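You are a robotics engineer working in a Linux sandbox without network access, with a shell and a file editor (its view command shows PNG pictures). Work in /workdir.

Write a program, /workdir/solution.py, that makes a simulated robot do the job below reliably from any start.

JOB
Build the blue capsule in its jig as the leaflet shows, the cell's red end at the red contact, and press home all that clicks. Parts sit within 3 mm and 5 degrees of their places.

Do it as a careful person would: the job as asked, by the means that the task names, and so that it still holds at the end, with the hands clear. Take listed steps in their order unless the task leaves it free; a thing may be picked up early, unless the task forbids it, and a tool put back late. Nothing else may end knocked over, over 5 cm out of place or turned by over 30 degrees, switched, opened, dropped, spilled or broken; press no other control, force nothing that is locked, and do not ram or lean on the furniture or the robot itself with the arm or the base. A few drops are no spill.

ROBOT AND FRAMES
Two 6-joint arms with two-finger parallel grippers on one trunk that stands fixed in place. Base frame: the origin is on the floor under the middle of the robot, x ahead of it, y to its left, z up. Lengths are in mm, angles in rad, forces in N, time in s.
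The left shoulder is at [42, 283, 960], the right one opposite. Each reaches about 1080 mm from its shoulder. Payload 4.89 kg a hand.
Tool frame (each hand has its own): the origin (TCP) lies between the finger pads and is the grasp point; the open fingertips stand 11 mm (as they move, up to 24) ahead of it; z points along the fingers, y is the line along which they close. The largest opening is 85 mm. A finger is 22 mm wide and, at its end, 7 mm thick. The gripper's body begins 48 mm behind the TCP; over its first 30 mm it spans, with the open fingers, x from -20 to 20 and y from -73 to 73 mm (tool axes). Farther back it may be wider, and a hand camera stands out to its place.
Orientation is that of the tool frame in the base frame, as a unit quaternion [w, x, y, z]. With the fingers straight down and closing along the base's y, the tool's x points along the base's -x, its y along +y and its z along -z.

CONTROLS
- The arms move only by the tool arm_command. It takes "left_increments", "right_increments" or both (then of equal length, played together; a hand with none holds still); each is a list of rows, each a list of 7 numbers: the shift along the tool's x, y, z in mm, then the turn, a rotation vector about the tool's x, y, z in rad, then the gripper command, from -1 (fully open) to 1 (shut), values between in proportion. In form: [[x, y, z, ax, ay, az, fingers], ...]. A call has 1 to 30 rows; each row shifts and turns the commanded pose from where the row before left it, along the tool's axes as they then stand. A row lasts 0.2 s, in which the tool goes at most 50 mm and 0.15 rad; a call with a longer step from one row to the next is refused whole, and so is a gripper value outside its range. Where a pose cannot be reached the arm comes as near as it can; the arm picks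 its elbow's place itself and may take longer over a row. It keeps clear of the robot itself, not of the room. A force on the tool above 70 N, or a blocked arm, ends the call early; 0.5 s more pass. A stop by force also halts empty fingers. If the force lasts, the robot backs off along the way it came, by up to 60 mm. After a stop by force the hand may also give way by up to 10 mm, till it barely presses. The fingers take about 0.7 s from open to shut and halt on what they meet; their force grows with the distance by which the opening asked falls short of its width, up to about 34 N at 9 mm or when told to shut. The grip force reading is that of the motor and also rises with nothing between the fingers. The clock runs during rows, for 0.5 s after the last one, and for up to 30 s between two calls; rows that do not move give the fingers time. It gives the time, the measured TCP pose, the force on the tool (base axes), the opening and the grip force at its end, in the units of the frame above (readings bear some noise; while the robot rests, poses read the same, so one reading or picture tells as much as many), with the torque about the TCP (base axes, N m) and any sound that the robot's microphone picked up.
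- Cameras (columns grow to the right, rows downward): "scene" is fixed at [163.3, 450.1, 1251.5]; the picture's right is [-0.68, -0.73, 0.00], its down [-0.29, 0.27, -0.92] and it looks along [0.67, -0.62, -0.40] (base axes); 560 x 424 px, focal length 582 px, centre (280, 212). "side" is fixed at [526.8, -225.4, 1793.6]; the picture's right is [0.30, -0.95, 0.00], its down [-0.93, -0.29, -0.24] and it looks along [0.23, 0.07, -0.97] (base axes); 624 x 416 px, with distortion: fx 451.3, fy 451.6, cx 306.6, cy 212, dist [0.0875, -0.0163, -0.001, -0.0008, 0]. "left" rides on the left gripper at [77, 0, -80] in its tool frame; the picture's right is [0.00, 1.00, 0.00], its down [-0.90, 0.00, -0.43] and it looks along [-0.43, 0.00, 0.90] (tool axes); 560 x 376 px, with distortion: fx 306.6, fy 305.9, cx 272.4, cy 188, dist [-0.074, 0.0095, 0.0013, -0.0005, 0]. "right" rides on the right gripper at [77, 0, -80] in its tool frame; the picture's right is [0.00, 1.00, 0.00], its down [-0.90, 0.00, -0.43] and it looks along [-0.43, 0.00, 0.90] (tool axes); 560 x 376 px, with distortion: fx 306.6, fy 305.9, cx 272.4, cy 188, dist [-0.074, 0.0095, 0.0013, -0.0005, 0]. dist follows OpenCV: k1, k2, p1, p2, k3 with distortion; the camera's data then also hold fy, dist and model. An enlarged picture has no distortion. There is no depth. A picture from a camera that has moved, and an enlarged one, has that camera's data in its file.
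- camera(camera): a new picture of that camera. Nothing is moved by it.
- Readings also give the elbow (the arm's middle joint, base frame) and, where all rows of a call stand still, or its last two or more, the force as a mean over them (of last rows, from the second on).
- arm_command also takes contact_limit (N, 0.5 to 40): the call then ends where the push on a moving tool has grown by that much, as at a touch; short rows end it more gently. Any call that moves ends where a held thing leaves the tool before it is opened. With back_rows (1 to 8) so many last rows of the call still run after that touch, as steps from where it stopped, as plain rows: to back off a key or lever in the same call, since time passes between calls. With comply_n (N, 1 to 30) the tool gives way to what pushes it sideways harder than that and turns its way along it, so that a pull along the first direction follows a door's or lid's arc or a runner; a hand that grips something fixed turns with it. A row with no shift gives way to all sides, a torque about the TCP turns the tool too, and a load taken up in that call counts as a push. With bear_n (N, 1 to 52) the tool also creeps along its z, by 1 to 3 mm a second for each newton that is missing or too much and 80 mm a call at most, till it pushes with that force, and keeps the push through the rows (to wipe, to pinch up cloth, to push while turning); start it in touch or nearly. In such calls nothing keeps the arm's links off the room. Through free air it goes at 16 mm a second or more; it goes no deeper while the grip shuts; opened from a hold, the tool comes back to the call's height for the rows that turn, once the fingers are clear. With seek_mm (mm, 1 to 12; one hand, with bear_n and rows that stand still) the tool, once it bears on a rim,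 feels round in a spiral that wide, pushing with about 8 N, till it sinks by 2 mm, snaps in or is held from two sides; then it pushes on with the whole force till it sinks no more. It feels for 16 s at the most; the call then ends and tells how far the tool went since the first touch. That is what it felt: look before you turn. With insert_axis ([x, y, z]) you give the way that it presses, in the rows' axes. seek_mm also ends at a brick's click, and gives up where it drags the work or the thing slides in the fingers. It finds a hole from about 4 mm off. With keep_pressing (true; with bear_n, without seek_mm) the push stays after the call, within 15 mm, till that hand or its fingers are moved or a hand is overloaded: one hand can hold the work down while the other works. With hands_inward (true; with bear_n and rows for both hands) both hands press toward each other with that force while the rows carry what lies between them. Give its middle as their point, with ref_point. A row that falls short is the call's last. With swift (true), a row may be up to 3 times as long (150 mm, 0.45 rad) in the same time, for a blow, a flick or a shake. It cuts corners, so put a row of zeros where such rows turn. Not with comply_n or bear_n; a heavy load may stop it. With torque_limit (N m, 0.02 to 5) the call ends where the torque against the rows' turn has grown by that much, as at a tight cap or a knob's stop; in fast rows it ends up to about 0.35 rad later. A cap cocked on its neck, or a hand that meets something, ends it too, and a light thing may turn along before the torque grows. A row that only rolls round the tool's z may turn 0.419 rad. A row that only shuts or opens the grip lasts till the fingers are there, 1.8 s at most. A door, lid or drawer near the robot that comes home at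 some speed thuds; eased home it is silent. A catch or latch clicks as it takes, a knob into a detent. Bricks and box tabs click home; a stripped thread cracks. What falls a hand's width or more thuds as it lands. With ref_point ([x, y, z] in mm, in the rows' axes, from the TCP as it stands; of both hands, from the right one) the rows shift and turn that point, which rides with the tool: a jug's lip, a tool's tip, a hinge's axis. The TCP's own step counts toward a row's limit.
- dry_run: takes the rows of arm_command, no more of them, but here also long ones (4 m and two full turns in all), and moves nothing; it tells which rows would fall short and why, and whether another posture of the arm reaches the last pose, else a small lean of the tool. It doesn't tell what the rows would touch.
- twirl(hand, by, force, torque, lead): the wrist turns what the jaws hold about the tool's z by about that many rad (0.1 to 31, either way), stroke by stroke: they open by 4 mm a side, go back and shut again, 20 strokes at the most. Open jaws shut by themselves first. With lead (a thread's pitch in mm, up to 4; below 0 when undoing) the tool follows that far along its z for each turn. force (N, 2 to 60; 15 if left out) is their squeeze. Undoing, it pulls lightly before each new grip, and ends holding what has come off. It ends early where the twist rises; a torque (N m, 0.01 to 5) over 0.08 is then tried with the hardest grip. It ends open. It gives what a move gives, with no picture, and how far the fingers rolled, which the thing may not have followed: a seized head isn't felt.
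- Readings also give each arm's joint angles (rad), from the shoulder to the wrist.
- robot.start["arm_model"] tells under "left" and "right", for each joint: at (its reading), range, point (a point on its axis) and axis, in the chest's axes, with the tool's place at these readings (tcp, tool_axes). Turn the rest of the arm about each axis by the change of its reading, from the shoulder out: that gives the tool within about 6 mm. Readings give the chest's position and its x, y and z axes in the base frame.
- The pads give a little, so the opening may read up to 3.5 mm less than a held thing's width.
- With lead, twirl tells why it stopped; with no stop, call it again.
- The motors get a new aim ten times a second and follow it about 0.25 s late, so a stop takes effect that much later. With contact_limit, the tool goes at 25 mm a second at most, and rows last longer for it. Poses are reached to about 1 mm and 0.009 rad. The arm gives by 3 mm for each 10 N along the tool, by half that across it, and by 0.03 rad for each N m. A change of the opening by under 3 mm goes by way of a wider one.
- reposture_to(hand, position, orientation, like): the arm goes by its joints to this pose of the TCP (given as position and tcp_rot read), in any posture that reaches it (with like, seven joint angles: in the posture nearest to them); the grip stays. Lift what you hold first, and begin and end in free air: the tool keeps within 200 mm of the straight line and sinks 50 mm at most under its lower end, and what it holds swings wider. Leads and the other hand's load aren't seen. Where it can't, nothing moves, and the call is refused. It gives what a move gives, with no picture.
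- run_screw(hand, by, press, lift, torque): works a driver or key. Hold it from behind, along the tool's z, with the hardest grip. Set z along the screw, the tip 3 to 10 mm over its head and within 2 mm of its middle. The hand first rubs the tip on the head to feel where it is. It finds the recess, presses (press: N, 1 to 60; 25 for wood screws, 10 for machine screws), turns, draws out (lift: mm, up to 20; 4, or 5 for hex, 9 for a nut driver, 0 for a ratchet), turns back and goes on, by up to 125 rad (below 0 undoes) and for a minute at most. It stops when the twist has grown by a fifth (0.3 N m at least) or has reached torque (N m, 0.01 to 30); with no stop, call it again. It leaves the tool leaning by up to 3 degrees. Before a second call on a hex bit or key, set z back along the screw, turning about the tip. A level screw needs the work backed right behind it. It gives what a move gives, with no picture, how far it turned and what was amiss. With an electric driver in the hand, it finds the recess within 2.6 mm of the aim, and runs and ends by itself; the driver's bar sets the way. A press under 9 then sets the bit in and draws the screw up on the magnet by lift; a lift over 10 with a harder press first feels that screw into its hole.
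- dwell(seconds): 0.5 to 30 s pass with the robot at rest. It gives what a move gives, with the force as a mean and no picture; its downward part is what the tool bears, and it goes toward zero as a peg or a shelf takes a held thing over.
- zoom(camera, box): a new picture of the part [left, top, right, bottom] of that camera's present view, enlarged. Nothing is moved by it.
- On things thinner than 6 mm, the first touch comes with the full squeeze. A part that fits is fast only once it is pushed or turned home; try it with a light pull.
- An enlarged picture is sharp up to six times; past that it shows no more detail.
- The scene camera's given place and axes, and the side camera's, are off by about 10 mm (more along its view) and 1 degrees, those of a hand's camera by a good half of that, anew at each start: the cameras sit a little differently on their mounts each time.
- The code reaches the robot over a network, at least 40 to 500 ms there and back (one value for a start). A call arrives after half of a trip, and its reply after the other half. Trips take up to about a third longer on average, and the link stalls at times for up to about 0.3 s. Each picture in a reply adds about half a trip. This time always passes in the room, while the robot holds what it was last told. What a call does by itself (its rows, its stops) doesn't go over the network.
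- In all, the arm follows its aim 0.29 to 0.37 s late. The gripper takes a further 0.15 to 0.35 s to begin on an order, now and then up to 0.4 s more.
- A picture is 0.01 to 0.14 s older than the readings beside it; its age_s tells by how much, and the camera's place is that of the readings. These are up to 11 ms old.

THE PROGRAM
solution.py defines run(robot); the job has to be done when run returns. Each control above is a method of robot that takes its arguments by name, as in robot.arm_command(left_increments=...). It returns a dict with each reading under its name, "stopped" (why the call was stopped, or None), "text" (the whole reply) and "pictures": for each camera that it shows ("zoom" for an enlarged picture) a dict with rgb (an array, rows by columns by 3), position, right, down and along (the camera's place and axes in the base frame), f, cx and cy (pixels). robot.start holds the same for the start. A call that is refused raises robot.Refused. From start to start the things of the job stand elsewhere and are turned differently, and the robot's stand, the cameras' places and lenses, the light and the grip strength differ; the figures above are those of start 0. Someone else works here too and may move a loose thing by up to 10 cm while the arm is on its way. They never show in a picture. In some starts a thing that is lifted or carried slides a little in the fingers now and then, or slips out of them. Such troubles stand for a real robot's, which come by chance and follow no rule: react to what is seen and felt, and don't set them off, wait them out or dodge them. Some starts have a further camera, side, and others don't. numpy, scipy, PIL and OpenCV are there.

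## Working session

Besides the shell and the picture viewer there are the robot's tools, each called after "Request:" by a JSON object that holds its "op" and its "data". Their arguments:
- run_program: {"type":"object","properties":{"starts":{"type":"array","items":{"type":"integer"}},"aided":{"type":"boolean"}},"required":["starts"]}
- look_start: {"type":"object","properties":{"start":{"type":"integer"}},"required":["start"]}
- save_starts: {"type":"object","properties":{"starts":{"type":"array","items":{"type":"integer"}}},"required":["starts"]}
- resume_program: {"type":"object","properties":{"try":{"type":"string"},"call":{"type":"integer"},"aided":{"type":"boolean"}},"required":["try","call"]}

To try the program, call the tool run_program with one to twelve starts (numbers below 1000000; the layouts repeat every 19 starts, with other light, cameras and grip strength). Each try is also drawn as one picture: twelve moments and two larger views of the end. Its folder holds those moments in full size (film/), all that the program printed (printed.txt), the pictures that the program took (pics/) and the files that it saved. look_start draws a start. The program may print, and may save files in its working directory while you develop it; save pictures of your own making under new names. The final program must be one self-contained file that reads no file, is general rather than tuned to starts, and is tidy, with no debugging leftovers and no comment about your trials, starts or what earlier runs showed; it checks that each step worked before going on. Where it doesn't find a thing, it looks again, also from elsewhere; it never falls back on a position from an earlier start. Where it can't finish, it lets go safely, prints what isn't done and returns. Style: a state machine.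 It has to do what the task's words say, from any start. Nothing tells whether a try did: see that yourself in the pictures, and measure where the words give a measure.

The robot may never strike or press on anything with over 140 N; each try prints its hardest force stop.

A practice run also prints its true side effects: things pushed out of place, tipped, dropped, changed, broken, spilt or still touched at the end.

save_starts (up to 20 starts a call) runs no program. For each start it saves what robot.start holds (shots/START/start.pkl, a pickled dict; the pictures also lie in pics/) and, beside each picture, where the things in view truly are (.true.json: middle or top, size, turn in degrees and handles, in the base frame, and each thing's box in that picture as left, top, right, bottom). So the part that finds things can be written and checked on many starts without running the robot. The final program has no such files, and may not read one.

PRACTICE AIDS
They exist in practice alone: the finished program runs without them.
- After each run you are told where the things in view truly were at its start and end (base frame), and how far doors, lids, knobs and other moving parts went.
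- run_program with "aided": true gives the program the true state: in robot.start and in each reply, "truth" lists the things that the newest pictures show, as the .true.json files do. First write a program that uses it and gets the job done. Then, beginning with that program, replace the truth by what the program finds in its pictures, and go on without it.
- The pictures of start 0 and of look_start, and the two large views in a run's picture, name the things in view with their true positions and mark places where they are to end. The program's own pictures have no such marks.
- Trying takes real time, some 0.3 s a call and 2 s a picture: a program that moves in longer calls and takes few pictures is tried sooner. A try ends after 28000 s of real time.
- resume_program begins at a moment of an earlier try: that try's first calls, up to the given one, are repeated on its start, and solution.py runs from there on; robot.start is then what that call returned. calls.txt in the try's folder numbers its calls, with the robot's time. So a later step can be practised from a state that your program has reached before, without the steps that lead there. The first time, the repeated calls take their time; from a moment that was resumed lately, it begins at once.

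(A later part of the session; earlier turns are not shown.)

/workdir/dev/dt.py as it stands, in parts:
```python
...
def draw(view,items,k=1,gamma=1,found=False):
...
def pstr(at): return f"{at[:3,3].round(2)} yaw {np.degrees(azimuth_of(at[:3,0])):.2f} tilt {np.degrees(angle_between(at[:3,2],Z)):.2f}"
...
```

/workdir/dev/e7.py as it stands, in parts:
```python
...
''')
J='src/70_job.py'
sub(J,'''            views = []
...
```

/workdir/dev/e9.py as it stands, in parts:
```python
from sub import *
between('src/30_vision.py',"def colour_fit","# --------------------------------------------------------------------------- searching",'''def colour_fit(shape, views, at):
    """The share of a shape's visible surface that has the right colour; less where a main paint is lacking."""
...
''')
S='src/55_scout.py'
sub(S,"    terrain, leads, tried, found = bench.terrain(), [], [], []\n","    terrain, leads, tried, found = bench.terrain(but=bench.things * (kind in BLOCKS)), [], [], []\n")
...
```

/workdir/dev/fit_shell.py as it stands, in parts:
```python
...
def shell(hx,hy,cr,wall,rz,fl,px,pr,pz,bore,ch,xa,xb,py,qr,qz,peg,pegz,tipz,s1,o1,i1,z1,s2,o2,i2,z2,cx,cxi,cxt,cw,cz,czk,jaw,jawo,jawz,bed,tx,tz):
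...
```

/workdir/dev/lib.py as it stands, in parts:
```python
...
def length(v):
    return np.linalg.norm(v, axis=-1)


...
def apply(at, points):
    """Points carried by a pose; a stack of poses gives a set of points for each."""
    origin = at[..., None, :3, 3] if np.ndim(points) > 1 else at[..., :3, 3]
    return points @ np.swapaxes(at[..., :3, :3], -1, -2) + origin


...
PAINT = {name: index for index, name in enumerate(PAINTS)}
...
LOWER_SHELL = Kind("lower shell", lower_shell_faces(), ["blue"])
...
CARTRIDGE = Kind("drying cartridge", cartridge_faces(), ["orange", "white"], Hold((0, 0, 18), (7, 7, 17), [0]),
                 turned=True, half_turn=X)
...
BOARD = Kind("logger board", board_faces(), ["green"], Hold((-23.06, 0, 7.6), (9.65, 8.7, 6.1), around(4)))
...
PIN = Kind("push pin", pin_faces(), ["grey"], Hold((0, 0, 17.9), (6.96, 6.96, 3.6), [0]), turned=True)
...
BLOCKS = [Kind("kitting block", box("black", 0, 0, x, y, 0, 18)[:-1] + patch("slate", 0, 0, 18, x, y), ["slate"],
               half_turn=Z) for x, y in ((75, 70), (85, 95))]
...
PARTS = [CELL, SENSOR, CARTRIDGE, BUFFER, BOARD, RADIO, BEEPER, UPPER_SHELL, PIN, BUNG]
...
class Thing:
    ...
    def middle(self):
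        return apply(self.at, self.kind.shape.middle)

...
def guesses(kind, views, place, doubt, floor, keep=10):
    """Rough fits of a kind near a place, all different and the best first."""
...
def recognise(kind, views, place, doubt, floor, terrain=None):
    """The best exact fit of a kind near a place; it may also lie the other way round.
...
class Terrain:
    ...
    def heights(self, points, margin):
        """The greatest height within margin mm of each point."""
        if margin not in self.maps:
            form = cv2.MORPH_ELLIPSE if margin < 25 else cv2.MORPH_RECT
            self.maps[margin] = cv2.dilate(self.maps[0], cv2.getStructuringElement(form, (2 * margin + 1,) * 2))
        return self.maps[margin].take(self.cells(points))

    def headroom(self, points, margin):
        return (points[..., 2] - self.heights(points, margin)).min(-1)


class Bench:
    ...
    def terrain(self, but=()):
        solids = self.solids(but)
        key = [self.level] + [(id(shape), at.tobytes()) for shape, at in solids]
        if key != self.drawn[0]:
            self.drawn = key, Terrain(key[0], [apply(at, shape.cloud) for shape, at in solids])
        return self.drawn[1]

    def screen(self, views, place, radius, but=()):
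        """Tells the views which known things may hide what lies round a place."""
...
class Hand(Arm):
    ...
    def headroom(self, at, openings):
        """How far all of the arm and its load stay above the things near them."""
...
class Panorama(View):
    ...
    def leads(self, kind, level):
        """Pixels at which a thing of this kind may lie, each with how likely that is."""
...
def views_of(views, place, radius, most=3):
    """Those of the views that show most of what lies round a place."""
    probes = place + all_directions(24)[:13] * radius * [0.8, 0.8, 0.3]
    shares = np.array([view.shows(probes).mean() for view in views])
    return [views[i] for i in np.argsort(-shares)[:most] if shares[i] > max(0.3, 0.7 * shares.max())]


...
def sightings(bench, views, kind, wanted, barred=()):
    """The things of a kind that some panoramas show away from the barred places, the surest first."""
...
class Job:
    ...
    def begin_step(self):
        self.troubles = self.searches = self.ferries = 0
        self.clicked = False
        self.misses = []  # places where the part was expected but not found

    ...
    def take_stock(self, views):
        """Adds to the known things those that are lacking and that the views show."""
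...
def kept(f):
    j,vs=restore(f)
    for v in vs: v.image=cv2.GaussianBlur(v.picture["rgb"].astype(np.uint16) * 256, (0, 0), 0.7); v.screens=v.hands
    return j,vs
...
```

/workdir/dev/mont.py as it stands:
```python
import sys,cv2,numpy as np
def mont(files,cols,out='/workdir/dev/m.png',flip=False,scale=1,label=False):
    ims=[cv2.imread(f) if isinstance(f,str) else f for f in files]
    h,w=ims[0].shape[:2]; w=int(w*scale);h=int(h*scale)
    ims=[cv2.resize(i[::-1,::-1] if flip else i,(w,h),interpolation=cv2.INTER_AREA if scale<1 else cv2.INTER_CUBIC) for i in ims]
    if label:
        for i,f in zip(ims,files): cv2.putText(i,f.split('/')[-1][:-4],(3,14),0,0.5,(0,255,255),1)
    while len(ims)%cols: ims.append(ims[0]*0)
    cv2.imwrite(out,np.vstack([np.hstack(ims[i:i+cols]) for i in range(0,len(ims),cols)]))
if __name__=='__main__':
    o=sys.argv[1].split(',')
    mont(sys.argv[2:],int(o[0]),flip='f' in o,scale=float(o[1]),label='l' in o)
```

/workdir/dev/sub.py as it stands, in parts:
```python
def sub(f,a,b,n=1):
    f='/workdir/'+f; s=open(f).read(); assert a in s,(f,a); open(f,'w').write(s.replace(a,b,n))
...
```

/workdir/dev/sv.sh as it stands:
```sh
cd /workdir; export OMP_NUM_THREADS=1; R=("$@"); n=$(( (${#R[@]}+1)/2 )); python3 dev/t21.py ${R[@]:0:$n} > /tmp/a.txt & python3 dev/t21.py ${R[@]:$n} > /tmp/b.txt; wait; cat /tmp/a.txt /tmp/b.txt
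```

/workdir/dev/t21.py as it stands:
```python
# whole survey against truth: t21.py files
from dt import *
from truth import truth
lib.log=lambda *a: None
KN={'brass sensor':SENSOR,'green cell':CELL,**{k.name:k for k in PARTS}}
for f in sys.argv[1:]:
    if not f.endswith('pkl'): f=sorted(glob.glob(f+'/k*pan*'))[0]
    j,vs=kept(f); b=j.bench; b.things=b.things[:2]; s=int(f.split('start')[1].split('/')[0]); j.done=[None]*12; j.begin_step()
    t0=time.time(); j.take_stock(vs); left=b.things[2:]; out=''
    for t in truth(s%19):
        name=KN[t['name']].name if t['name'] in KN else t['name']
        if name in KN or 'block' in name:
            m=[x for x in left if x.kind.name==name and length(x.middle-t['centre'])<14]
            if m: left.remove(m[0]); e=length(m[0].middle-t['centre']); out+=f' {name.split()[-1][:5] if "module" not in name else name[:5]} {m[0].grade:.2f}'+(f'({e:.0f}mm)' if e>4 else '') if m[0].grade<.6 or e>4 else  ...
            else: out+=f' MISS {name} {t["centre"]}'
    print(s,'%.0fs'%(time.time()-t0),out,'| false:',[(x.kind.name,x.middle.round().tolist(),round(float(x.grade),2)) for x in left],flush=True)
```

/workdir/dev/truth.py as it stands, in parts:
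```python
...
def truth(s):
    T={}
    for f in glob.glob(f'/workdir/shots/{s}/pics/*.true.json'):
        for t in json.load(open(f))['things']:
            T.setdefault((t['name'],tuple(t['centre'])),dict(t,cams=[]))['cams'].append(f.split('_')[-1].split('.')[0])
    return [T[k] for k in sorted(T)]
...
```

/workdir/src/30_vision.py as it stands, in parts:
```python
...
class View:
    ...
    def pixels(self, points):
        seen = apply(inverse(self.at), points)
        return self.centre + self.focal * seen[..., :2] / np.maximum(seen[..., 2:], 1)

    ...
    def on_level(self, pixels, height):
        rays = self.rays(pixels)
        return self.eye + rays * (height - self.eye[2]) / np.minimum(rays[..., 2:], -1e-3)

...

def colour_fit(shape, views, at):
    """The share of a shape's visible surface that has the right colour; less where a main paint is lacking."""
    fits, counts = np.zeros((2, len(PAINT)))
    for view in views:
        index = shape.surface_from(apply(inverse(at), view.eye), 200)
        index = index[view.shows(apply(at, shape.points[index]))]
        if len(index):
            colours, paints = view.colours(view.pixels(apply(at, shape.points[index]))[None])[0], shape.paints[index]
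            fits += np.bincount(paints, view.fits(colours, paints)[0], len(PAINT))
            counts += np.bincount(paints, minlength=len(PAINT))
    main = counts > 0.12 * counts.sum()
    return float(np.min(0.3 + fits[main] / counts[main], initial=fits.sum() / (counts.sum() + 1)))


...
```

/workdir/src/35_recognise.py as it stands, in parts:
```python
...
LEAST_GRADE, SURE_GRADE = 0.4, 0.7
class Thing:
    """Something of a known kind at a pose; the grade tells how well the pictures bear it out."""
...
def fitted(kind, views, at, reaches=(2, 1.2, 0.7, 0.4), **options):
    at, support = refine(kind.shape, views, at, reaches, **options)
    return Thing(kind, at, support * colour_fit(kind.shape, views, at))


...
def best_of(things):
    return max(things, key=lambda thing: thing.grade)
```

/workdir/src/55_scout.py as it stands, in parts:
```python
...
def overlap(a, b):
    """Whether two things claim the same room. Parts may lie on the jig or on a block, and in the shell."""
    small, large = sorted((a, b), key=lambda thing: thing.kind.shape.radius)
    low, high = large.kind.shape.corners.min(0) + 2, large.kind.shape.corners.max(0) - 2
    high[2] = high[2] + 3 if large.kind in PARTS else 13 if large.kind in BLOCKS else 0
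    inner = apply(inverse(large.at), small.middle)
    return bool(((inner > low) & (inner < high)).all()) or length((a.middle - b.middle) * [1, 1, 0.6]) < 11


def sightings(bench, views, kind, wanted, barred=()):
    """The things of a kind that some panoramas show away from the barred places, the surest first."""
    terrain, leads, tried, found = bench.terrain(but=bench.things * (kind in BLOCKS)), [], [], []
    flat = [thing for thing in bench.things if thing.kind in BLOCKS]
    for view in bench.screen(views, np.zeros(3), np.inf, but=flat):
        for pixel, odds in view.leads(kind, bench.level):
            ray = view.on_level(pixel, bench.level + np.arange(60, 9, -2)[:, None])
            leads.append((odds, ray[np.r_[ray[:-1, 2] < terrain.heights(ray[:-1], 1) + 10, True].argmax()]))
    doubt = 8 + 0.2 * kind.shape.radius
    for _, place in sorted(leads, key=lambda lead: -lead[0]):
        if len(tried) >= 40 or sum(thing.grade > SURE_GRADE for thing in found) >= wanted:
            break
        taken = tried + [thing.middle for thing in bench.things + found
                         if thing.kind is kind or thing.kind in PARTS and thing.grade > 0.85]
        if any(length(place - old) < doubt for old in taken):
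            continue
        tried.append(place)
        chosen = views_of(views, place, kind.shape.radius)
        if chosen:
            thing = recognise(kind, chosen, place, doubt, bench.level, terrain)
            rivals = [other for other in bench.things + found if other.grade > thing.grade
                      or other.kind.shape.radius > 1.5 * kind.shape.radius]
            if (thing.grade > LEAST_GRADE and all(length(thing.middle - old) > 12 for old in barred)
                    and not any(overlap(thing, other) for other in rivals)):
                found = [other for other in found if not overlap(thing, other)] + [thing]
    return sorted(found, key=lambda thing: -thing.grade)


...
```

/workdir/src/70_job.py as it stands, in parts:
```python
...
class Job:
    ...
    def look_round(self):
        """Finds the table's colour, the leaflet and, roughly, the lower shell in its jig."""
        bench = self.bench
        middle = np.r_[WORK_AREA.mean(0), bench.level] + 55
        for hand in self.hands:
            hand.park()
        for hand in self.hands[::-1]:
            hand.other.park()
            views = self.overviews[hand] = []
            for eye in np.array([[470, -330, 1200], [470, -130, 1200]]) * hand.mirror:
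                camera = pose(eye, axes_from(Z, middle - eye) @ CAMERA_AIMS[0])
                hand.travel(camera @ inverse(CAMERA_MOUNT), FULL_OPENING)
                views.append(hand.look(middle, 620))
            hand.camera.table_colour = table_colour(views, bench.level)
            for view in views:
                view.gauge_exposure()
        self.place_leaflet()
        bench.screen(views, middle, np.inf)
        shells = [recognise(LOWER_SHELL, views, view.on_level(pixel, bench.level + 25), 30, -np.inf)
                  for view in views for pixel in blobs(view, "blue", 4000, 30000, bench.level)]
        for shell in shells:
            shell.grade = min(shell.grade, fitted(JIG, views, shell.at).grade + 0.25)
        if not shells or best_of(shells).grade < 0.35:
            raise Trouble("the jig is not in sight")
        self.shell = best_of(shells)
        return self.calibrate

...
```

```bash
cd /workdir && cat dev/t22.py; cat dev/truth.py; ls runs/023_start120/k*pan*; time bash dev/sv.sh runs/023_*
```

```text
from dt import *
lib.log=lambda *a: None
ims=[]
for f,kind,p in ((115,BOARD,[624,-292,765]),(120,PIN,[682,-610,751]),(125,SENSOR,[876,339,757]),(131,BOARD,[747,-378,765]),(131,BLOCKS[0],[726,-434,749]),(118,BLOCKS[0],[738,-390,749])):
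    j,vs=kept(sorted(glob.glob(f'runs/023_start{f}/k*_pan.pkl'))[0]); p=np.array(p,float); b=j.bench; b.things=b.things[:2]
    if kind not in BLOCKS:
        for k in BLOCKS[::-1]: b.things+=sightings(b,vs,k,1)[:1]
    b.screen(vs,p,np.inf,but=b.things[2:]); ch=views_of(vs,p,kind.shape.radius)
    t=recognise(kind,ch,p,12,b.level,b.terrain()); print(f,len(ch),pstr(t.at),t.grade,colour_fit(kind.shape,ch,t.at),[x.middle.round() for x in b.things[2:]],b.terrain().heights(p,15))
    for v in ch:
        L=list(v.leads(kind,b.level)); print('   leads',len(L),[(round(float(o),2),round(length(px-v.pixels(p)))) for px,o in L if length(px-v.pixels(p))<60])
        k=60/kind.shape.radius; q=((v.pixels(p)+.5)*k).astype(int); ims.append(cv2.getRectSubPix(draw(v,[(kind.shape,t.at)],k),(270,270),tuple(map(float,q))))
mont(ims,5,scale=.85)
import json,glob,pickle
def truth(s):
    T={}
    for f in glob.glob(f'/workdir/shots/{s}/pics/*.true.json'):
        for t in json.load(open(f))['things']:
            T.setdefault((t['name'],tuple(t['centre'])),dict(t,cams=[]))['cams'].append(f.split('_')[-1].split('.')[0])
    return [T[k] for k in sorted(T)]
if __name__=='__main__':
  for s in range(19):
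    d=pickle.load(open(f'/workdir/shots/{s}/start.pkl','rb'))
    print('==',s,d['left_position'],d['right_position'],d['chest position'],d['pictures']['scene']['position'])
    print('; '.join(f"{t['name']} {[int(x) for x in t['centre']]} y{t['yaw']:.0f}"+(f" t{t['tilt']}" if t['tilt'] else '')+(f" {t['size']}" if 'block' in t['name'] and s<3 else '') for t in truth(s)))
runs/023_start120/k0091_pan.pkl
runs/023_start120/k0155_pan.pkl
runs/023_start120/k0203_pan.pkl
runs/023_start120/k0247_pan.pkl
runs/023_start120/k0599_pan.pkl
runs/023_start120/k0647_pan.pkl
runs/023_start120/k0660_pan.pkl
runs/023_start120/k0701_pan.pkl
runs/023_start120/k0723_pan.pkl
runs/023_start120/k0765_pan.pkl
runs/023_start120/k0777_pan.pkl
runs/023_start120/k0821_pan.pkl
115 13s  senso 0.53 MISS drying cartridge [800.0, 38.0, 758.0] MISS logger board [624.0, -292.0, 765.0] radio 0.54 | false: [('drying cartridge', [621.0, -293.0, 762.0], 0.52)]
116 10s  | false: []
118 14s  cartr 0.55 MISS kitting block [738.0, -390.0, 749.0] radio 0.45(5mm) | false: [('kitting block', [816.0, 102.0, 760.0], 0.8)]
119 13s  cartr 0.55 radio 0.57(5mm) | false: [('kitting block', [911.0, 76.0, 748.0], 0.79)]
120 14s  MISS drying cartridge [927.0, -143.0, 758.0] MISS push pin [682.0, -610.0, 751.0] radio 0.55 | false: [('push pin', [693.0, -607.0, 785.0], 0.79), ('drying cartridge', [764.0, -230.0, 763.0], 0.46)]
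121 10s  cartr 0.50 radio 0.51 | false: []
123 14s  cartr 0.70(8mm) radio 0.59 | false: []
124 10s  senso 0.77(7mm) MISS drying cartridge [744.0, 49.0, 758.0] radio 0.56 | false: [('drying cartridge', [763.0, -26.0, 761.0], 0.49)]
125 11s  senso 0.42 | false: []
126 10s  MISS drying cartridge [707.0, 126.0, 758.0] radio 0.56 | false: [('drying cartridge', [812.0, -131.0, 760.0], 0.5)]
128 14s  cartr 0.51 radio 0.55 | false: []
131 13s  cartr 0.51 radio 0.56(5mm) | false: []
real	1m15.848s
user	2m26.757s
sys	0m0.875s
```

```bash
cd /workdir && cat dev/dt.py | head -50; cat > dev/t23.py <<'E'
from dt import *
lib.log=lambda *a: None
from truth import truth
ims=[]
for f,kind,p in ((120,PIN,[693,-607,785]),(118,BLOCKS[0],[816,102,760]),(118,BLOCKS[0],[738,-390,749]),(124,CARTRIDGE,[744,49,758]),(126,CARTRIDGE,[707,126,758]),(120,CARTRIDGE,[927,-143,758]),(115,CARTRIDGE,[800,38,758]),(115,BOARD,[624,-292,765])):
    j,vs=kept(sorted(glob.glob(f'runs/023_start{f}/k*_pan.pkl'))[0]); p=np.array(p,float); b=j.bench; b.things=b.things[:2]
    if kind not in BLOCKS:
        for k in BLOCKS[::-1]: b.things+=sightings(b,vs,k,1)[:1]
    b.screen(vs,p,np.inf,but=b.things[2:]); ch=views_of(vs,p,kind.shape.radius)
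    t=recognise(kind,ch,p,12,b.level,b.terrain()); print(f,len(ch),pstr(t.at),t.grade,colour_fit(kind.shape,ch,t.at),[x.middle.round() for x in b.things[2:]],b.terrain().heights(p,15), b.terrain().headroom(apply(t.at,kind.shape.points),2))
    for v in ch:
        L=list(v.leads(kind,b.level)); print('   leads',len(L),[(round(float(o),2),round(length(px-v.pixels(p)))) for px,o in L if length(px-v.pixels(p))<60])
        k=50/kind.shape.radius; q=((v.pixels(p)+.5)*k).astype(int); ims.append(cv2.getRectSubPix(draw(v,[(kind.shape,t.at)],k),(270,270),tuple(map(float,q))))
mont(ims,5,scale=.85)
E
OMP_NUM_THREADS=1 python3 dev/t23.py
```

```text
# dev tools
import sys,glob,pickle,time,builtins; sys.path.insert(0,'/workdir/dev')
import lib
from lib import *
from ba import load
from mont import mont
np.set_printoptions(suppress=True,precision=3,linewidth=200)
P0=pickle.load(open('/workdir/shots/0/start.pkl','rb'))['pictures']['right']
def newcam(): return Camera(P0)
def views(pat,cam): return [View(cam,c,c['hands'] if 'hands' in c else apply(tool_pose(c),gripper_triangles(c.get('opening',85)))) for c in load(pat)]
def draw(view,items,k=1,gamma=1,found=False):
    im=cv2.resize(((view.picture['rgb'][...,::-1]/255.)**gamma*255).astype('uint8'),None,fx=k,fy=k,interpolation=cv2.INTER_CUBIC)
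    for shape,at in items:
        t=Trace(shape,view,at,900)
        if len(t.index)<2: continue
        t.match(at,.5)
        good=(np.abs(t.offset)<max(1.2,.35*t.per_mm))&(t.score>.1)
        for p,g in zip(view.pixels(apply(at,t.points)),good):
            cv2.circle(im,tuple((((p+.5)*k-.5)*8).astype(int)),6,(0,255,255) if g else (255,0,255),-1,cv2.LINE_AA,3)
    return im
def fitdims(build,par,sets,free=None,reaches=(1.5,1,.7,.5,.4,.3),spacing=1.013,prior=.5,fixpose=False):
    """sets: list of [views, pose]; updates par and poses"""
    free=free or list(par); p0=dict(par)
    for reach in reaches:
        S=Shape(build(**par),spacing); D=[]
        for k in free:
            for e in (1e-7,-1e-7):
                S2=Shape(build(**dict(par,**{k:par[k]+e})),spacing)
                if len(S2.edge_points)==len(S.edge_points) and abs(S2.edge_points-S.edge_points).max()<1e-5: break
            else: print('bad',k); S2=S
            D.append((S2.edge_points-S.edge_points)/e)
        D=np.array(D); n=len(free); N=n+6*len(sets)
        H=np.diag(np.r_[np.full(n,1/prior**2),np.full(N-n,1e12 if fixpose else 1e-3)]); g=H@np.r_[[par[k]-p0[k] for k in free],np.zeros(N-n)]; sup=[];ms=[]
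        for i,(vs,at) in enumerate(sets):
            for t in traces_of(S,vs,at,1500):
                for r in ((.5,.4) if reach<.8 else ()):
                    t.match(at,r); m,w,_,_=t.equations(at,at[:3,3]); A=t.across; t.slip=-np.linalg.solve(A.T@(A*w[:,None])+np.eye(2)*4,A.T@(m*w))
                t.match(at,reach); miss,w,bp,_=t.equations(at,at[:3,3]); J=np.zeros((len(miss),N))
                J[:,:n]=np.einsum('ni,kni->nk',bp[:,:3]@at[:3,:3],D[:,t.index]); J[:,n+6*i:n+6*i+6]=bp
                A=t.across; B=J.T@(A*w[:,None]); Ci=np.linalg.inv(A.T@(A*w[:,None])+np.eye(2)*4); H+=J.T@(J*w[:,None])-B@Ci@B.T; g+=J.T@(miss*w)-B@Ci@(A.T@(miss*w)); miss=miss+A@t.slip; sup.append(t.support()); ms.append(np.median(abs(miss))/t.per_mm)
        s=-np.linalg.solve(H,g)*1.2
        for k,d in zip(free,s): par[k]+=d
        for i,st in enumerate(sets): st[1]=nudged(st[1],s[n+6*i:n+6*i+6],st[1][:3,3])
    sd=np.sqrt(np.diag(np.linalg.inv(H)))
    print('support %.2f med %.3f'%(np.mean(sup),np.mean(ms)),', '.join(f'{k}={par[k]:.2f}'+('?' if e>.08 else '') for k,e in zip(free,sd)))
    return Shape(build(**par),spacing)
def pstr(at): return f"{at[:3,3].round(2)} yaw {np.degrees(azimuth_of(at[:3,0])):.2f} tilt {np.degrees(angle_between(at[:3,2],Z)):.2f}"
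def cstr(c): return f"{c.error[:3,3].round(2)} {(rotvec(c.error[:3,:3])*1000).round(1)} {c.scale:.4f}"
120 1 [ 688.74 -609.21  759.37] yaw -51.68 tilt 4.39 0.5662682484052568 0.9706427205854388 [array([809.,   6., 750.]), array([ 739., -492.,  750.])] 740.1203 19.136707392697986
   leads 25 [(0.45, 6), (0.76, 3)]
118 2 [814.9  116.79 749.88] yaw -87.62 tilt 0.41 0.38135043865472 0.99051227829793 [] 739.813 9.420502041486657
   leads 2 [(0.45, 34)]
   leads 2 [(0.45, 29)]
118 2 [ 737.88 -392.55  741.1 ] yaw 90.04 tilt 1.83 0.9300416549479318 0.9918862578856266 [] 739.813 -1.3858899630731685
   leads 1 [(0.45, 25)]
   leads 1 [(0.45, 24)]
124 3 [741.99  47.83 738.97] yaw -78.54 tilt 5.25 0.23006429380814195 0.6463801288172224 [array([814., 265., 750.]), array([ 738., -290.,  748.])] 748.35693 -1.9113148030025968
   leads 36 [(0.31, 22), (0.88, 13), (0.26, 53)]
   leads 55 [(0.44, 58), (0.88, 9)]
   leads 72 [(0.86, 18), (0.5, 7)]
126 2 [707.74 125.48 775.92] yaw -35.65 tilt 179.49 0.42229265984990294 0.6866602127340489 [array([839., 119., 748.]), array([ 789., -390.,  750.])] 739.6919 0.17348134492965528
   leads 23 [(0.46, 13), (0.88, 12)]
   leads 50 [(0.86, 11)]
120 2 [ 927.49 -143.95  776.08] yaw 3.08 tilt 179.57 0.5167973386800655 0.9313689432722045 [array([809.,   6., 750.]), array([ 739., -492.,  750.])] 740.1203 -0.0788870586811754
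   leads 79 [(0.86, 14), (0.41, 22)]
   leads 65 [(0.87, 6)]
115 2 [799.71  37.91 738.35] yaw 33.23 tilt 1.64 0.3731640332288546 0.78488287627697 [array([788., 171., 749.]), array([ 693., -334.,  751.])] 748.02155 -1.842707460792326
   leads 62 [(0.86, 3), (0.27, 41)]
   leads 83 [(0.9, 12), (0.38, 14)]
115 1 [ 621.84 -292.85  752.91] yaw -171.77 tilt 1.11 0.7095877262570264 0.9191347043758573 [array([788., 171., 749.]), array([ 693., -334.,  751.])] 759.1391 -7.762203170600628
   leads 1 [(0.45, 9)]
```

View /workdir/dev/m.png

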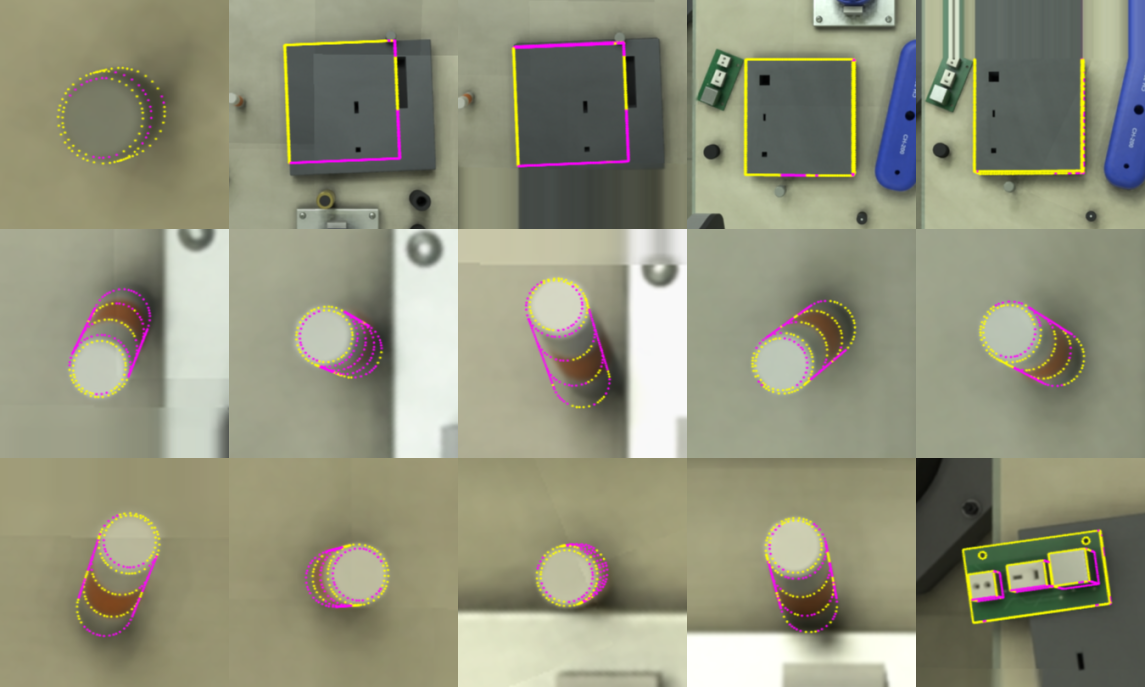

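```bash
cd /workdir && sed -n 45,170p src/20_shapes.py; cat dev/sub.py
```

```text
                      for i in range(len(low))]
        elif closed:
            faces.append((loops[0][::-1], paint))
        paint = next_paint[0] if next_paint else paint
    return faces + [(loops[-1], paint)] * closed


def lathe(paint, profile, x=0.0, y=0.0, closed=True):
    """A turned piece with a profile of (z, radius[, paint from here on])."""
    return loft(paint, [(z, r, r, r, *rest) for z, r, *rest in profile], pose([x, y, 0]), closed)


def box(paint, x, y, half_x, half_y, bottom, top):
    return loft(paint, [(z, half_x, half_y, 0) for z in (bottom, top)], pose([x, y, 0]))


def patch(paint, x, y, z, half_x, half_y=None, down=False):
    """A flat mark on a level face: a disc, or a rectangle where half_y is given."""
    corners = outline(half_x, half_y, 0) if half_y else outline(half_x, half_x, half_x)
    corners = np.c_[corners + [x, y], np.full(len(corners), z + (-0.02 if down else 0.02))]
    return [(corners[::-1] if down else corners, paint)]


def hidden(points, triangles, slack=0.3):
    """Which points lie behind a triangle, as seen from the origin."""
    a, b, c = triangles.transpose(1, 0, 2)
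    volume = dot(a, np.cross(b, c))
    facing = volume < -1e-3
    if not facing.any() or not len(points):
        return np.zeros(len(points), bool)
    a, b, c, volume = a[facing], b[facing], c[facing], volume[facing, None]
    u, v, w = (points @ (np.cross(p, q) / volume).T for p, q in ((b, c), (c, a), (a, b)))
    behind = u + v + w > 1 + slack / length(points)[:, None]
    return (behind & (u > 0) & (v > 0) & (w > 0)).any(1)


def thinned(items, most):
    return items[np.linspace(0, len(items) - 1, most).astype(int)] if len(items) > most else items


def triangles_of(faces):
    return np.array([corners[[0, i, i + 1]] for corners, _ in faces for i in range(1, len(corners) - 1)])


class Shape:
    """Painted faces, with points sampled along their edges and over their surface."""

    def __init__(self, faces, spacing=1.0):
        sides = {}
        for corners, paint in faces:
            normal = unit(np.cross(corners, np.roll(corners, -1, 0)).sum(0))
            for a, b in zip(corners, np.roll(corners, -1, 0)):
                sides[tuple(a), tuple(b)] = normal, PAINT[paint]
        self.triangles = triangles_of(faces)
        self.triangle_paints = np.array([PAINT[paint] for corners, paint in faces for _ in corners[2:]])
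        self.corners = np.unique(self.triangles.reshape(-1, 3), axis=0)
        self.middle = (self.corners.min(0) + self.corners.max(0)) / 2
        self.radius = length(self.corners - self.middle).max()
        self.sample_edges(sides, spacing)
        self.points, self.normals, self.paints = self.sample_surface(1500, favour_marks=0.4)
        self.probes = np.r_[self.points[:300], thinned(self.edge_points, 300)]

    def sample_edges(self, sides, spacing):
        rows, done, travelled = [], set(), 0.0
        for (a, b), left in sides.items():
            if (b, a) in done:
                continue
            done.add((a, b))
            right = sides.get((b, a), (-left[0], PAINT["any"]))
            a, run = np.array(a), np.subtract(b, a)
            size, tangent = length(run), unit(run)
            count = int((travelled + size) / spacing) - int(travelled / spacing)
            travelled += size
            rows += [(a + run * (i + 0.5) / count, tangent, (left[0], right[0]), (left[1], right[1]))
                     for i in range(count)]
        self.edge_points, self.tangents, self.edge_normals, self.edge_paints = map(np.array, zip(*rows))
        self.painted = self.edge_paints[:, 0] != self.edge_paints[:, 1]
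        self.sharp = dot(self.edge_normals[:, 0], self.edge_normals[:, 1]) < 0.8

    def sample_surface(self, count, favour_marks=0.0):
        """Random points with their normals and paints; rare paints may get more than their share."""
        random = np.random.default_rng(0)
        a, b, c = self.triangles.transpose(1, 0, 2)
        normals = np.cross(b - a, c - a)
        areas = length(normals)
        odds = areas / np.bincount(self.triangle_paints, areas)[self.triangle_paints] ** favour_marks
        chosen = random.choice(len(odds), count or int(areas.sum()), p=odds / odds.sum())
        points = np.einsum("nk,nki->ni", random.dirichlet(np.ones(3), len(chosen)), self.triangles[chosen])
        return points, unit(normals)[chosen], self.triangle_paints[chosen]

    def cloud(self):
        """About two points for each square mm."""
        return np.concatenate([self.sample_surface(None)[0], self.edge_points], dtype=np.float32)

    def edges_from(self, eye, most):
        """The edge samples seen from this place, which of their two faces show, and their weights."""
        shown = dot(self.edge_normals, (eye - self.edge_points)[:, None]) > 0
        wanted = (shown[:, 0] != shown[:, 1]) | (shown[:, 0] & (self.sharp | self.painted))
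        index = thinned(np.flatnonzero(wanted), 2 * most)
        lifted = self.edge_points[index] + 0.03 * self.edge_normals[index].sum(1)
        index = thinned(index[~hidden(lifted - eye, self.triangles - eye)], most)
        return index, shown[index], np.where(shown[index].all(1) & ~self.painted[index], 0.3, 1.0)

    def surface_from(self, eye, most):
        """The surface samples seen from this place, evenly spread over the picture."""
        facing = dot(self.normals, unit(eye - self.points))
        index = np.flatnonzero(facing > 0.1 + 0.9 * (np.arange(len(facing)) * 0.618 % 1))[:2 * most]
        return index[~hidden(self.points[index] - eye, self.triangles - eye, 0.005)][:most]

    def sketches(self):
        """For each of the sight lines, a few of the edge and surface samples that it shows."""
        rows = []
        for eye in self.middle + SIGHT_LINES * (300 + 2 * self.radius):
            index, _, weight = self.edges_from(eye, 48)
            index, weight = np.resize(index, 48), np.resize(weight, 48)
            surface = np.resize(self.surface_from(eye, 32), 32)
            rows.append((np.r_[self.edge_points[index], self.points[surface]].T, self.tangents[index].T,
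                         weight / weight.sum(), self.paints[surface]))
        *numbers, paints = map(np.array, zip(*rows))
        return *(array.astype(np.float32) for array in numbers), paints
def sub(f,a,b,n=1):
    f='/workdir/'+f; s=open(f).read(); assert a in s,(f,a); open(f,'w').write(s.replace(a,b,n))
def between(f,a,b,new):
    f='/workdir/'+f; s=open(f).read(); i=s.index(a); j=s.index(b,i+1) if b else len(s); open(f,'w').write(s[:i]+new+s[j:])
```

```bash
cd /workdir && cat > dev/t24.py <<'E'
# all leads with odds, grade and what truly lies there
from dt import *
from truth import truth
lib.log=lambda *a: None
rec=lib.recognise; rows=[]
for f in sys.argv[1:]:
    f=sorted(glob.glob(f+'/k*pan*'))[0]
    j,vs=kept(f); b=j.bench; b.things=b.things[:2]; s=int(f.split('start')[1].split('/')[0]); T=truth(s%19)
    for k in BLOCKS[::-1]:
        r=sightings(b,vs,k,1)
        if s==118: print([(x.middle.round(),x.grade) for x in r])
        b.things+=r[:1]
    for kind in (CARTRIDGE,):
        terrain=b.terrain(); leads=[]
        for view in b.screen(vs,np.zeros(3),np.inf,but=b.things[2:]):
            for pixel,odds in view.leads(kind,b.level):
                ray = view.on_level(pixel, b.level + np.arange(60, 9, -2)[:, None])
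                leads.append((odds, ray[np.r_[ray[:-1, 2] < terrain.heights(ray[:-1], 1) + 10, True].argmax()]))
        tried=[]; out=[]
        for odds,place in sorted(leads,key=lambda l:-l[0]):
            if len(tried)>=40 or any(length(place-o)<12 for o in tried): continue
            tried.append(place); ch=views_of(vs,place,kind.shape.radius)
            if not ch: continue
            t=recognise(kind,ch,place,12,b.level,terrain)
            n=min(T,key=lambda x:length(t.middle-x['centre'])); d=length(t.middle-n['centre'])
            if t.grade>.25 or odds>.6: out.append(f"{n['name'].split()[-1][:4]}{'' if d<12 else '~'} o{odds:.2f} g{t.grade:.2f} c{colour_fit(kind.shape,ch,t.at):.2f} n{len(ch)}")
        print(s,' | '.join(out))
E
export OMP_NUM_THREADS=1; R=(runs/023_*); python3 dev/t24.py ${R[@]:0:6} > /tmp/a.txt & python3 dev/t24.py ${R[@]:6} > /tmp/b.txt; wait; cat /tmp/a.txt /tmp/b.txt
```

```text
115 modu~ o0.93 g0.44 c0.84 n2 | cart o0.90 g0.44 c0.86 n3 | pin o0.76 g0.13 c0.30 n2 | pin o0.76 g0.40 c0.88 n2 | sens o0.70 g0.49 c0.70 n1 | bung~ o0.49 g0.31 c0.83 n2 | cell~ o0.49 g0.28 c0.85 n2 | shel~ o0.48 g0.25 c0.69 n2 | boar~ o0.48 g0.53 c0.99 n1 | shel~ o0.43 g0.49 c0.91 n2 | shel~ o0.41 g0.48 c0.94 n2 | boar o0.41 g0.50 c0.97 n1 | shel~ o0.41 g0.41 c0.89 n2 | pin~ o0.40 g0.28 c0.87 n2 | boar~ o0.40 g0.31 c0.90 n2 | modu~ o0.39 g0.32 c0.82 n2 | cart o0.38 g0.38 c0.75 n2 | shel~ o0.38 g0.34 c0.81 n2
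116 modu~ o0.82 g0.14 c0.30 n2 | pin o0.81 g0.16 c0.31 n2 | pin o0.77 g0.12 c0.31 n3 | cart o0.63 g0.69 c0.91 n2 | cart o0.57 g0.71 c0.91 n2 | buff~ o0.48 g0.29 c0.87 n2 | bung~ o0.48 g0.26 c0.85 n2 | boar o0.46 g0.36 c0.75 n2 | shel~ o0.38 g0.43 c0.91 n2
[(array([838., 111., 749.]), np.float64(0.8242464885146944))]
[(array([816., 102., 760.]), np.float64(0.7978752449777197))]
118 modu~ o0.94 g0.17 c0.30 n2 | sens o0.93 g0.19 c0.36 n2 | cart o0.85 g0.53 c0.85 n2 | pin o0.77 g0.35 c0.91 n2 | pin o0.77 g0.10 c0.30 n2 | shel~ o0.50 g0.33 c0.89 n2 | sens~ o0.47 g0.32 c0.87 n2 | shel~ o0.47 g0.27 c0.90 n2 | modu~ o0.46 g0.40 c0.88 n2 | sens~ o0.45 g0.26 c0.83 n2 | cell~ o0.42 g0.29 c0.91 n2 | modu~ o0.41 g0.40 c0.89 n2 | shel~ o0.39 g0.44 c0.90 n2
119 cart o0.84 g0.56 c0.87 n3 | pin o0.80 g0.35 c0.89 n2 | modu o0.78 g0.15 c0.30 n2 | cart o0.75 g0.66 c0.96 n2 | pin o0.72 g0.38 c0.89 n2 | boar~ o0.56 g0.28 c0.99 n1 | buff~ o0.47 g0.34 c0.90 n2 | boar~ o0.44 g0.46 c0.88 n1 | buff~ o0.41 g0.34 c0.89 n2 | pin~ o0.40 g0.29 c0.31 n2 | shel~ o0.40 g0.40 c0.91 n2 | modu~ o0.38 g0.26 c0.78 n2 | buff~ o0.33 g0.30 c0.89 n2 | sens~ o0.33 g0.30 c0.30 n2 | shel~ o0.33 g0.43 c0.91 n2 | pin~ o0.32 g0.27 c0.31 n2 | shel~ o0.32 g0.36 c0.92 n2 | boar~ o0.32 g0.33 c0.96 n1 | shel~ o0.31 g0.31 c0.88 n2 | pin~ o0.31 g0.26 c0.87 n2 | cell~ o0.30 g0.27 c0.31 n2
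120 cart o0.87 g0.46 c0.88 n3 | modu~ o0.84 g0.35 c0.84 n2 | pin o0.79 g0.16 c0.31 n2 | pin~ o0.76 g0.66 c0.99 n1 | boar~ o0.56 g0.51 c0.98 n1 | cart~ o0.51 g0.31 c0.87 n2 | pin~ o0.50 g0.33 c0.92 n2 | bung~ o0.49 g0.36 c0.94 n2 | boar o0.48 g0.52 c0.99 n1 | shel~ o0.41 g0.46 c0.91 n2 | shel~ o0.38 g0.37 c0.89 n2 | pin~ o0.36 g0.38 c0.86 n2
121 cart o0.92 g0.50 c0.90 n3 | pin o0.80 g0.17 c0.31 n2 | pin o0.79 g0.46 c0.88 n2 | modu~ o0.77 g0.13 c0.30 n2 | boar~ o0.48 g0.29 c0.74 n2 | cart~ o0.45 g0.30 c0.83 n2 | boar o0.44 g0.39 c0.92 n2 | shel~ o0.39 g0.44 c0.88 n2 | shel~ o0.39 g0.30 c0.88 n2 | shel~ o0.38 g0.33 c0.78 n2 | shel~ o0.37 g0.25 c0.70 n2 | shel~ o0.37 g0.26 c0.88 n2
123 sens o0.95 g0.41 c0.70 n2 | cart o0.89 g0.35 c0.99 n1 | modu~ o0.85 g0.12 c0.30 n2 | pin~ o0.77 g0.15 c0.91 n2 | pin o0.76 g0.16 c0.91 n2 | boar~ o0.55 g0.29 c0.80 n2 | bloc~ o0.50 g0.33 c0.91 n2 | sens~ o0.49 g0.31 c0.86 n2 | pin~ o0.46 g0.31 c0.88 n2 | cell~ o0.45 g0.29 c0.31 n2 | modu~ o0.43 g0.29 c0.31 n2 | shel~ o0.39 g0.35 c0.90 n2
124 cart o0.88 g0.31 c0.67 n3 | cart o0.86 g0.28 c0.62 n3 | pin o0.82 g0.16 c0.89 n2 | pin o0.79 g0.13 c0.31 n2 | modu~ o0.75 g0.12 c0.30 n2 | sens~ o0.65 g0.31 c0.67 n1 | shel~ o0.51 g0.33 c0.86 n2 | cell~ o0.50 g0.30 c0.90 n2 | boar~ o0.49 g0.31 c0.87 n2 | cart~ o0.48 g0.31 c0.93 n2 | cell~ o0.42 g0.31 c0.85 n2 | shel~ o0.41 g0.46 c0.92 n2 | shel~ o0.37 g0.32 c0.84 n2 | bung~ o0.35 g0.28 c0.88 n2 | shel~ o0.34 g0.49 c0.92 n2
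125 pin o0.77 g0.24 c0.90 n2 | modu~ o0.76 g0.33 c0.80 n2 | cart o0.67 g0.70 c0.94 n2 | cart o0.55 g0.71 c0.94 n2 | bung~ o0.52 g0.36 c0.88 n2 | cart o0.50 g0.68 c0.92 n3 | boar o0.48 g0.28 c0.30 n3 | cart~ o0.47 g0.32 c0.88 n2 | boar~ o0.47 g0.34 c0.88 n2 | cart o0.45 g0.69 c0.92 n2 | pin~ o0.44 g0.39 c0.93 n2 | pin~ o0.38 g0.39 c0.89 n2
126 cart o0.88 g0.43 c0.71 n2 | modu~ o0.87 g0.15 c0.30 n2 | sens o0.84 g0.19 c0.35 n2 | pin~ o0.77 g0.33 c0.88 n2 | pin o0.74 g0.15 c0.31 n2 | boar~ o0.57 g0.46 c0.94 n1 | modu~ o0.49 g0.40 c0.92 n2 | shel~ o0.48 g0.37 c0.89 n2 | bung~ o0.47 g0.31 c0.87 n2 | shel~ o0.34 g0.49 c0.98 n1 | bloc~ o0.33 g0.29 c0.31 n2 | shel~ o0.33 g0.48 c0.90 n2 | pin o0.32 g0.44 c0.90 n2
128 modu~ o0.94 g0.17 c0.30 n2 | sens o0.91 g0.14 c0.42 n2 | cart o0.87 g0.47 c0.90 n2 | cart o0.85 g0.52 c0.90 n2 | pin o0.70 g0.11 c0.30 n2 | modu~ o0.49 g0.33 c0.88 n2 | modu~ o0.49 g0.32 c0.88 n2 | boar~ o0.49 g0.31 c0.89 n2 | buff~ o0.47 g0.28 c0.90 n2 | cart o0.46 g0.52 c0.90 n2 | pin~ o0.46 g0.30 c0.87 n2
131 modu~ o0.93 g0.20 c0.30 n2 | cart o0.84 g0.55 c0.88 n2 | pin o0.78 g0.44 c0.90 n2 | pin o0.56 g0.28 c0.90 n2 | modu~ o0.51 g0.37 c0.89 n2 | boar~ o0.47 g0.29 c0.92 n2 | boar~ o0.47 g0.28 c0.74 n2 | modu~ o0.46 g0.31 c0.97 n1 | boar o0.43 g0.30 c0.73 n2 | shel~ o0.40 g0.33 c0.88 n2
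```

```bash
cd /workdir/dev && cat > e10.py <<'E'
from sub import *
sub('src/30_vision.py','''def colour_fit(shape, views, at):
    """The share of a shape's visible surface that has the right colour; less where a main paint is lacking."""
    fits, counts = np.zeros((2, len(PAINT)))
''','''def colour_fit(kind, views, at):
    """The share of a thing's visible surface that has the right colour; less where a main paint is lacking."""
    shape, (fits, counts) = kind.shape, np.zeros((2, len(PAINT)))
''')
sub('src/30_vision.py','''    main = counts > 0.12 * counts.sum()
''','''    main = counts > np.where(np.arange(len(PAINT)) == PAINT[kind.paints[0]], 0.03, 0.12) * counts.sum()
''')
sub('src/35_recognise.py','colour_fit(kind.shape, views, at)','colour_fit(kind, views, at)')
sub('src/55_scout.py','''    high[2] = high[2] + 3 if large.kind in PARTS else 13 if large.kind in BLOCKS else 0
''','''    high[2] = (np.inf if small.kind in BLOCKS else high[2] + 3 if large.kind in PARTS
               else 13 if large.kind in BLOCKS else 0)
''')
sub('src/55_scout.py','''    terrain, leads, tried, found = bench.terrain(but=bench.things * (kind in BLOCKS)), [], [], []
    flat = [thing for thing in bench.things if thing.kind in BLOCKS]
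    for view in bench.screen(views, np.zeros(3), np.inf, but=flat):
''','''    doubtful = [thing for thing in bench.things if thing.grade < SURE_GRADE]
    terrain, leads, tried, found = bench.terrain(but=bench.things if kind in BLOCKS else doubtful), [], [], []
    flat = [thing for thing in bench.things if thing.kind in BLOCKS]
    for view in bench.screen(views, np.zeros(3), np.inf, but=flat + doubtful):
''')
sub('src/70_job.py','''        self.shell = best_of(shells)
''','''        self.shell = Thing(LOWER_SHELL, best_of(shells).at)
''')
sub('dev/t21.py','b.things=b.things[:2];','b.things=b.things[:2]; j.shell.grade=1.;')
E
python3 e10.py; cd ..; bash dev/build.sh dev/harness.py dev/full.py; bash dev/sv.sh runs/023_*
```

```text
115 12s  senso 0.53 cartr 0.44 MISS logger board [624.0, -292.0, 765.0] radio 0.54 | false: []
116 9s  | false: []
118 14s  cartr 0.55 block 0.50 radio 0.45(5mm) | false: []
119 13s  cartr 0.55 radio 0.57(5mm) | false: [('kitting block', [911.0, 76.0, 748.0], 0.79)]
120 11s  MISS drying cartridge [927.0, -143.0, 758.0] pin 0.88(6mm) radio 0.55 | false: [('drying cartridge', [692.0, -607.0, 783.0], 0.7)]
121 11s  cartr 0.50 radio 0.51 | false: []
123 12s  radio 0.59 | false: []
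124 10s  senso 0.77(7mm) MISS drying cartridge [744.0, 49.0, 758.0] radio 0.56 | false: []
125 10s  senso 0.42 | false: []
126 10s  cartr 0.44 radio 0.56 | false: []
128 16s  cartr 0.51 radio 0.55 buffe 0.56 | false: []
131 13s  cartr 0.51 MISS logger board [747.0, -378.0, 765.0] radio 0.56(5mm) | false: []
```

```bash
cd /workdir && cat > dev/t25.py <<'E'
from dt import *
lib.log=lambda *a: None
rec=lib.recognise
for s,K,p in ((115,BOARD,[624,-292,765]),(131,BOARD,[747,-378,765]),(120,CARTRIDGE,[692,-607,770]),(118,BLOCKS[0],[738,-390,749]),(124,CARTRIDGE,[744,49,758])):
    def r(kind,views,place,doubt,floor,terrain=None):
        t=rec(kind,views,place,doubt,floor,terrain)
        if kind is K and length(place-p)<60: print(s,len(views),place.round(),pstr(t.at),t.grade,terrain.headroom(apply(t.at,kind.shape.points),2),[round(float(g.grade),2) for g in guesses(kind,views,place,doubt,floor)[:4]])
        return t
    lib.recognise=r
    j,vs=kept(sorted(glob.glob(f'runs/023_start{s}/k*_pan.pkl'))[0]); b=j.bench; b.things=b.things[:2]; j.shell.grade=1.; j.done=[None]*12; j.begin_step()
    j.take_stock(vs); print([(t.kind.name,t.middle.round(),round(t.grade,2)) for t in b.things if length(t.middle-p)<150])
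E
OMP_NUM_THREADS=1 python3 dev/t25.py
```

```text
115 1 [ 644. -281.  768.] [ 620.66 -292.78  753.02] yaw 7.96 tilt 179.64 0.6138895788817038 -14.34798165432187 [0.64, 0.61, 0.56, 0.54]
115 1 [ 629. -295.  768.] [ 622.35 -292.8   754.53] yaw 8.43 tilt 177.56 0.6129044549459799 -14.317639977343902 [0.64, 0.62, 0.6, 0.59]
[('kitting block', array([ 693., -334.,  751.]), np.float64(0.78))]
131 2 [ 743. -377.  750.] [ 746.2  -376.76  759.07] yaw 166.30 tilt 176.47 0.5940356544989056 5.287761202780075 [0.66, 0.64, 0.63, 0.59]
[('kitting block', array([ 725., -433.,  748.]), np.float64(0.65))]
120 1 [ 679. -612.  750.] [ 693.07 -606.75  787.11] yaw -65.86 tilt 157.69 0.5827695626251868 11.494839555856743 [0.61, 0.6, 0.59, 0.59]
120 1 [ 688. -609.  776.] [ 697.99 -604.86  800.11] yaw 14.42 tilt 157.56 0.7003300411639514 -3.033728874828512 [0.62, 0.62, 0.62, 0.62]
[('kitting block', array([ 739., -492.,  750.]), np.float64(0.96)), ('logger board', array([ 791., -624.,  750.]), np.float64(0.74)), ('push pin', array([ 685., -610.,  756.]), np.float64(0.88)), ('drying cartridge', array([ 692., -607.,  783.]), np.float64(0.7))]
[('kitting block', array([ 738., -392.,  747.]), np.float64(0.5)), ('upper shell', array([ 881., -390.,  753.]), np.float64(0.98)), ('logger board', array([ 628., -344.,  749.]), np.float64(0.71)), ('push pin', array([ 713., -488.,  753.]), np.float64(0.82)), ('rubber bung', array([ 621., -439.,  749.]), np.float64(0.82))]
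124 3 [739.  40. 750.] [744.52  49.9  739.31] yaw -6.31 tilt 0.61 0.28280187204798135 -1.1043307138178307 [0.44, 0.43, 0.37, 0.37]
124 3 [739.  61. 750.] [744.47  49.92 739.35] yaw 4.97 tilt 0.48 0.2972039872665958 -1.0551161318801405 [0.44, 0.42, 0.41, 0.39]
124 3 [745.  50. 750.] [744.38  50.08 739.6 ] yaw 10.93 tilt 0.28 0.27626883999227164 -0.7800375692453372 [0.43, 0.42, 0.4, 0.37]
124 2 [762.  78. 758.] [760.09  67.3  742.14] yaw -48.73 tilt 19.05 0.10052764711868316 -11.098116077795794 [0.4, 0.38, 0.37, 0.36]
[('lower shell', array([808., -44., 772.]), 1.0), ('jig', array([808., -44., 753.]), 1.0), ('rubber buffer', array([691., -12., 758.]), np.float64(0.82))]
```

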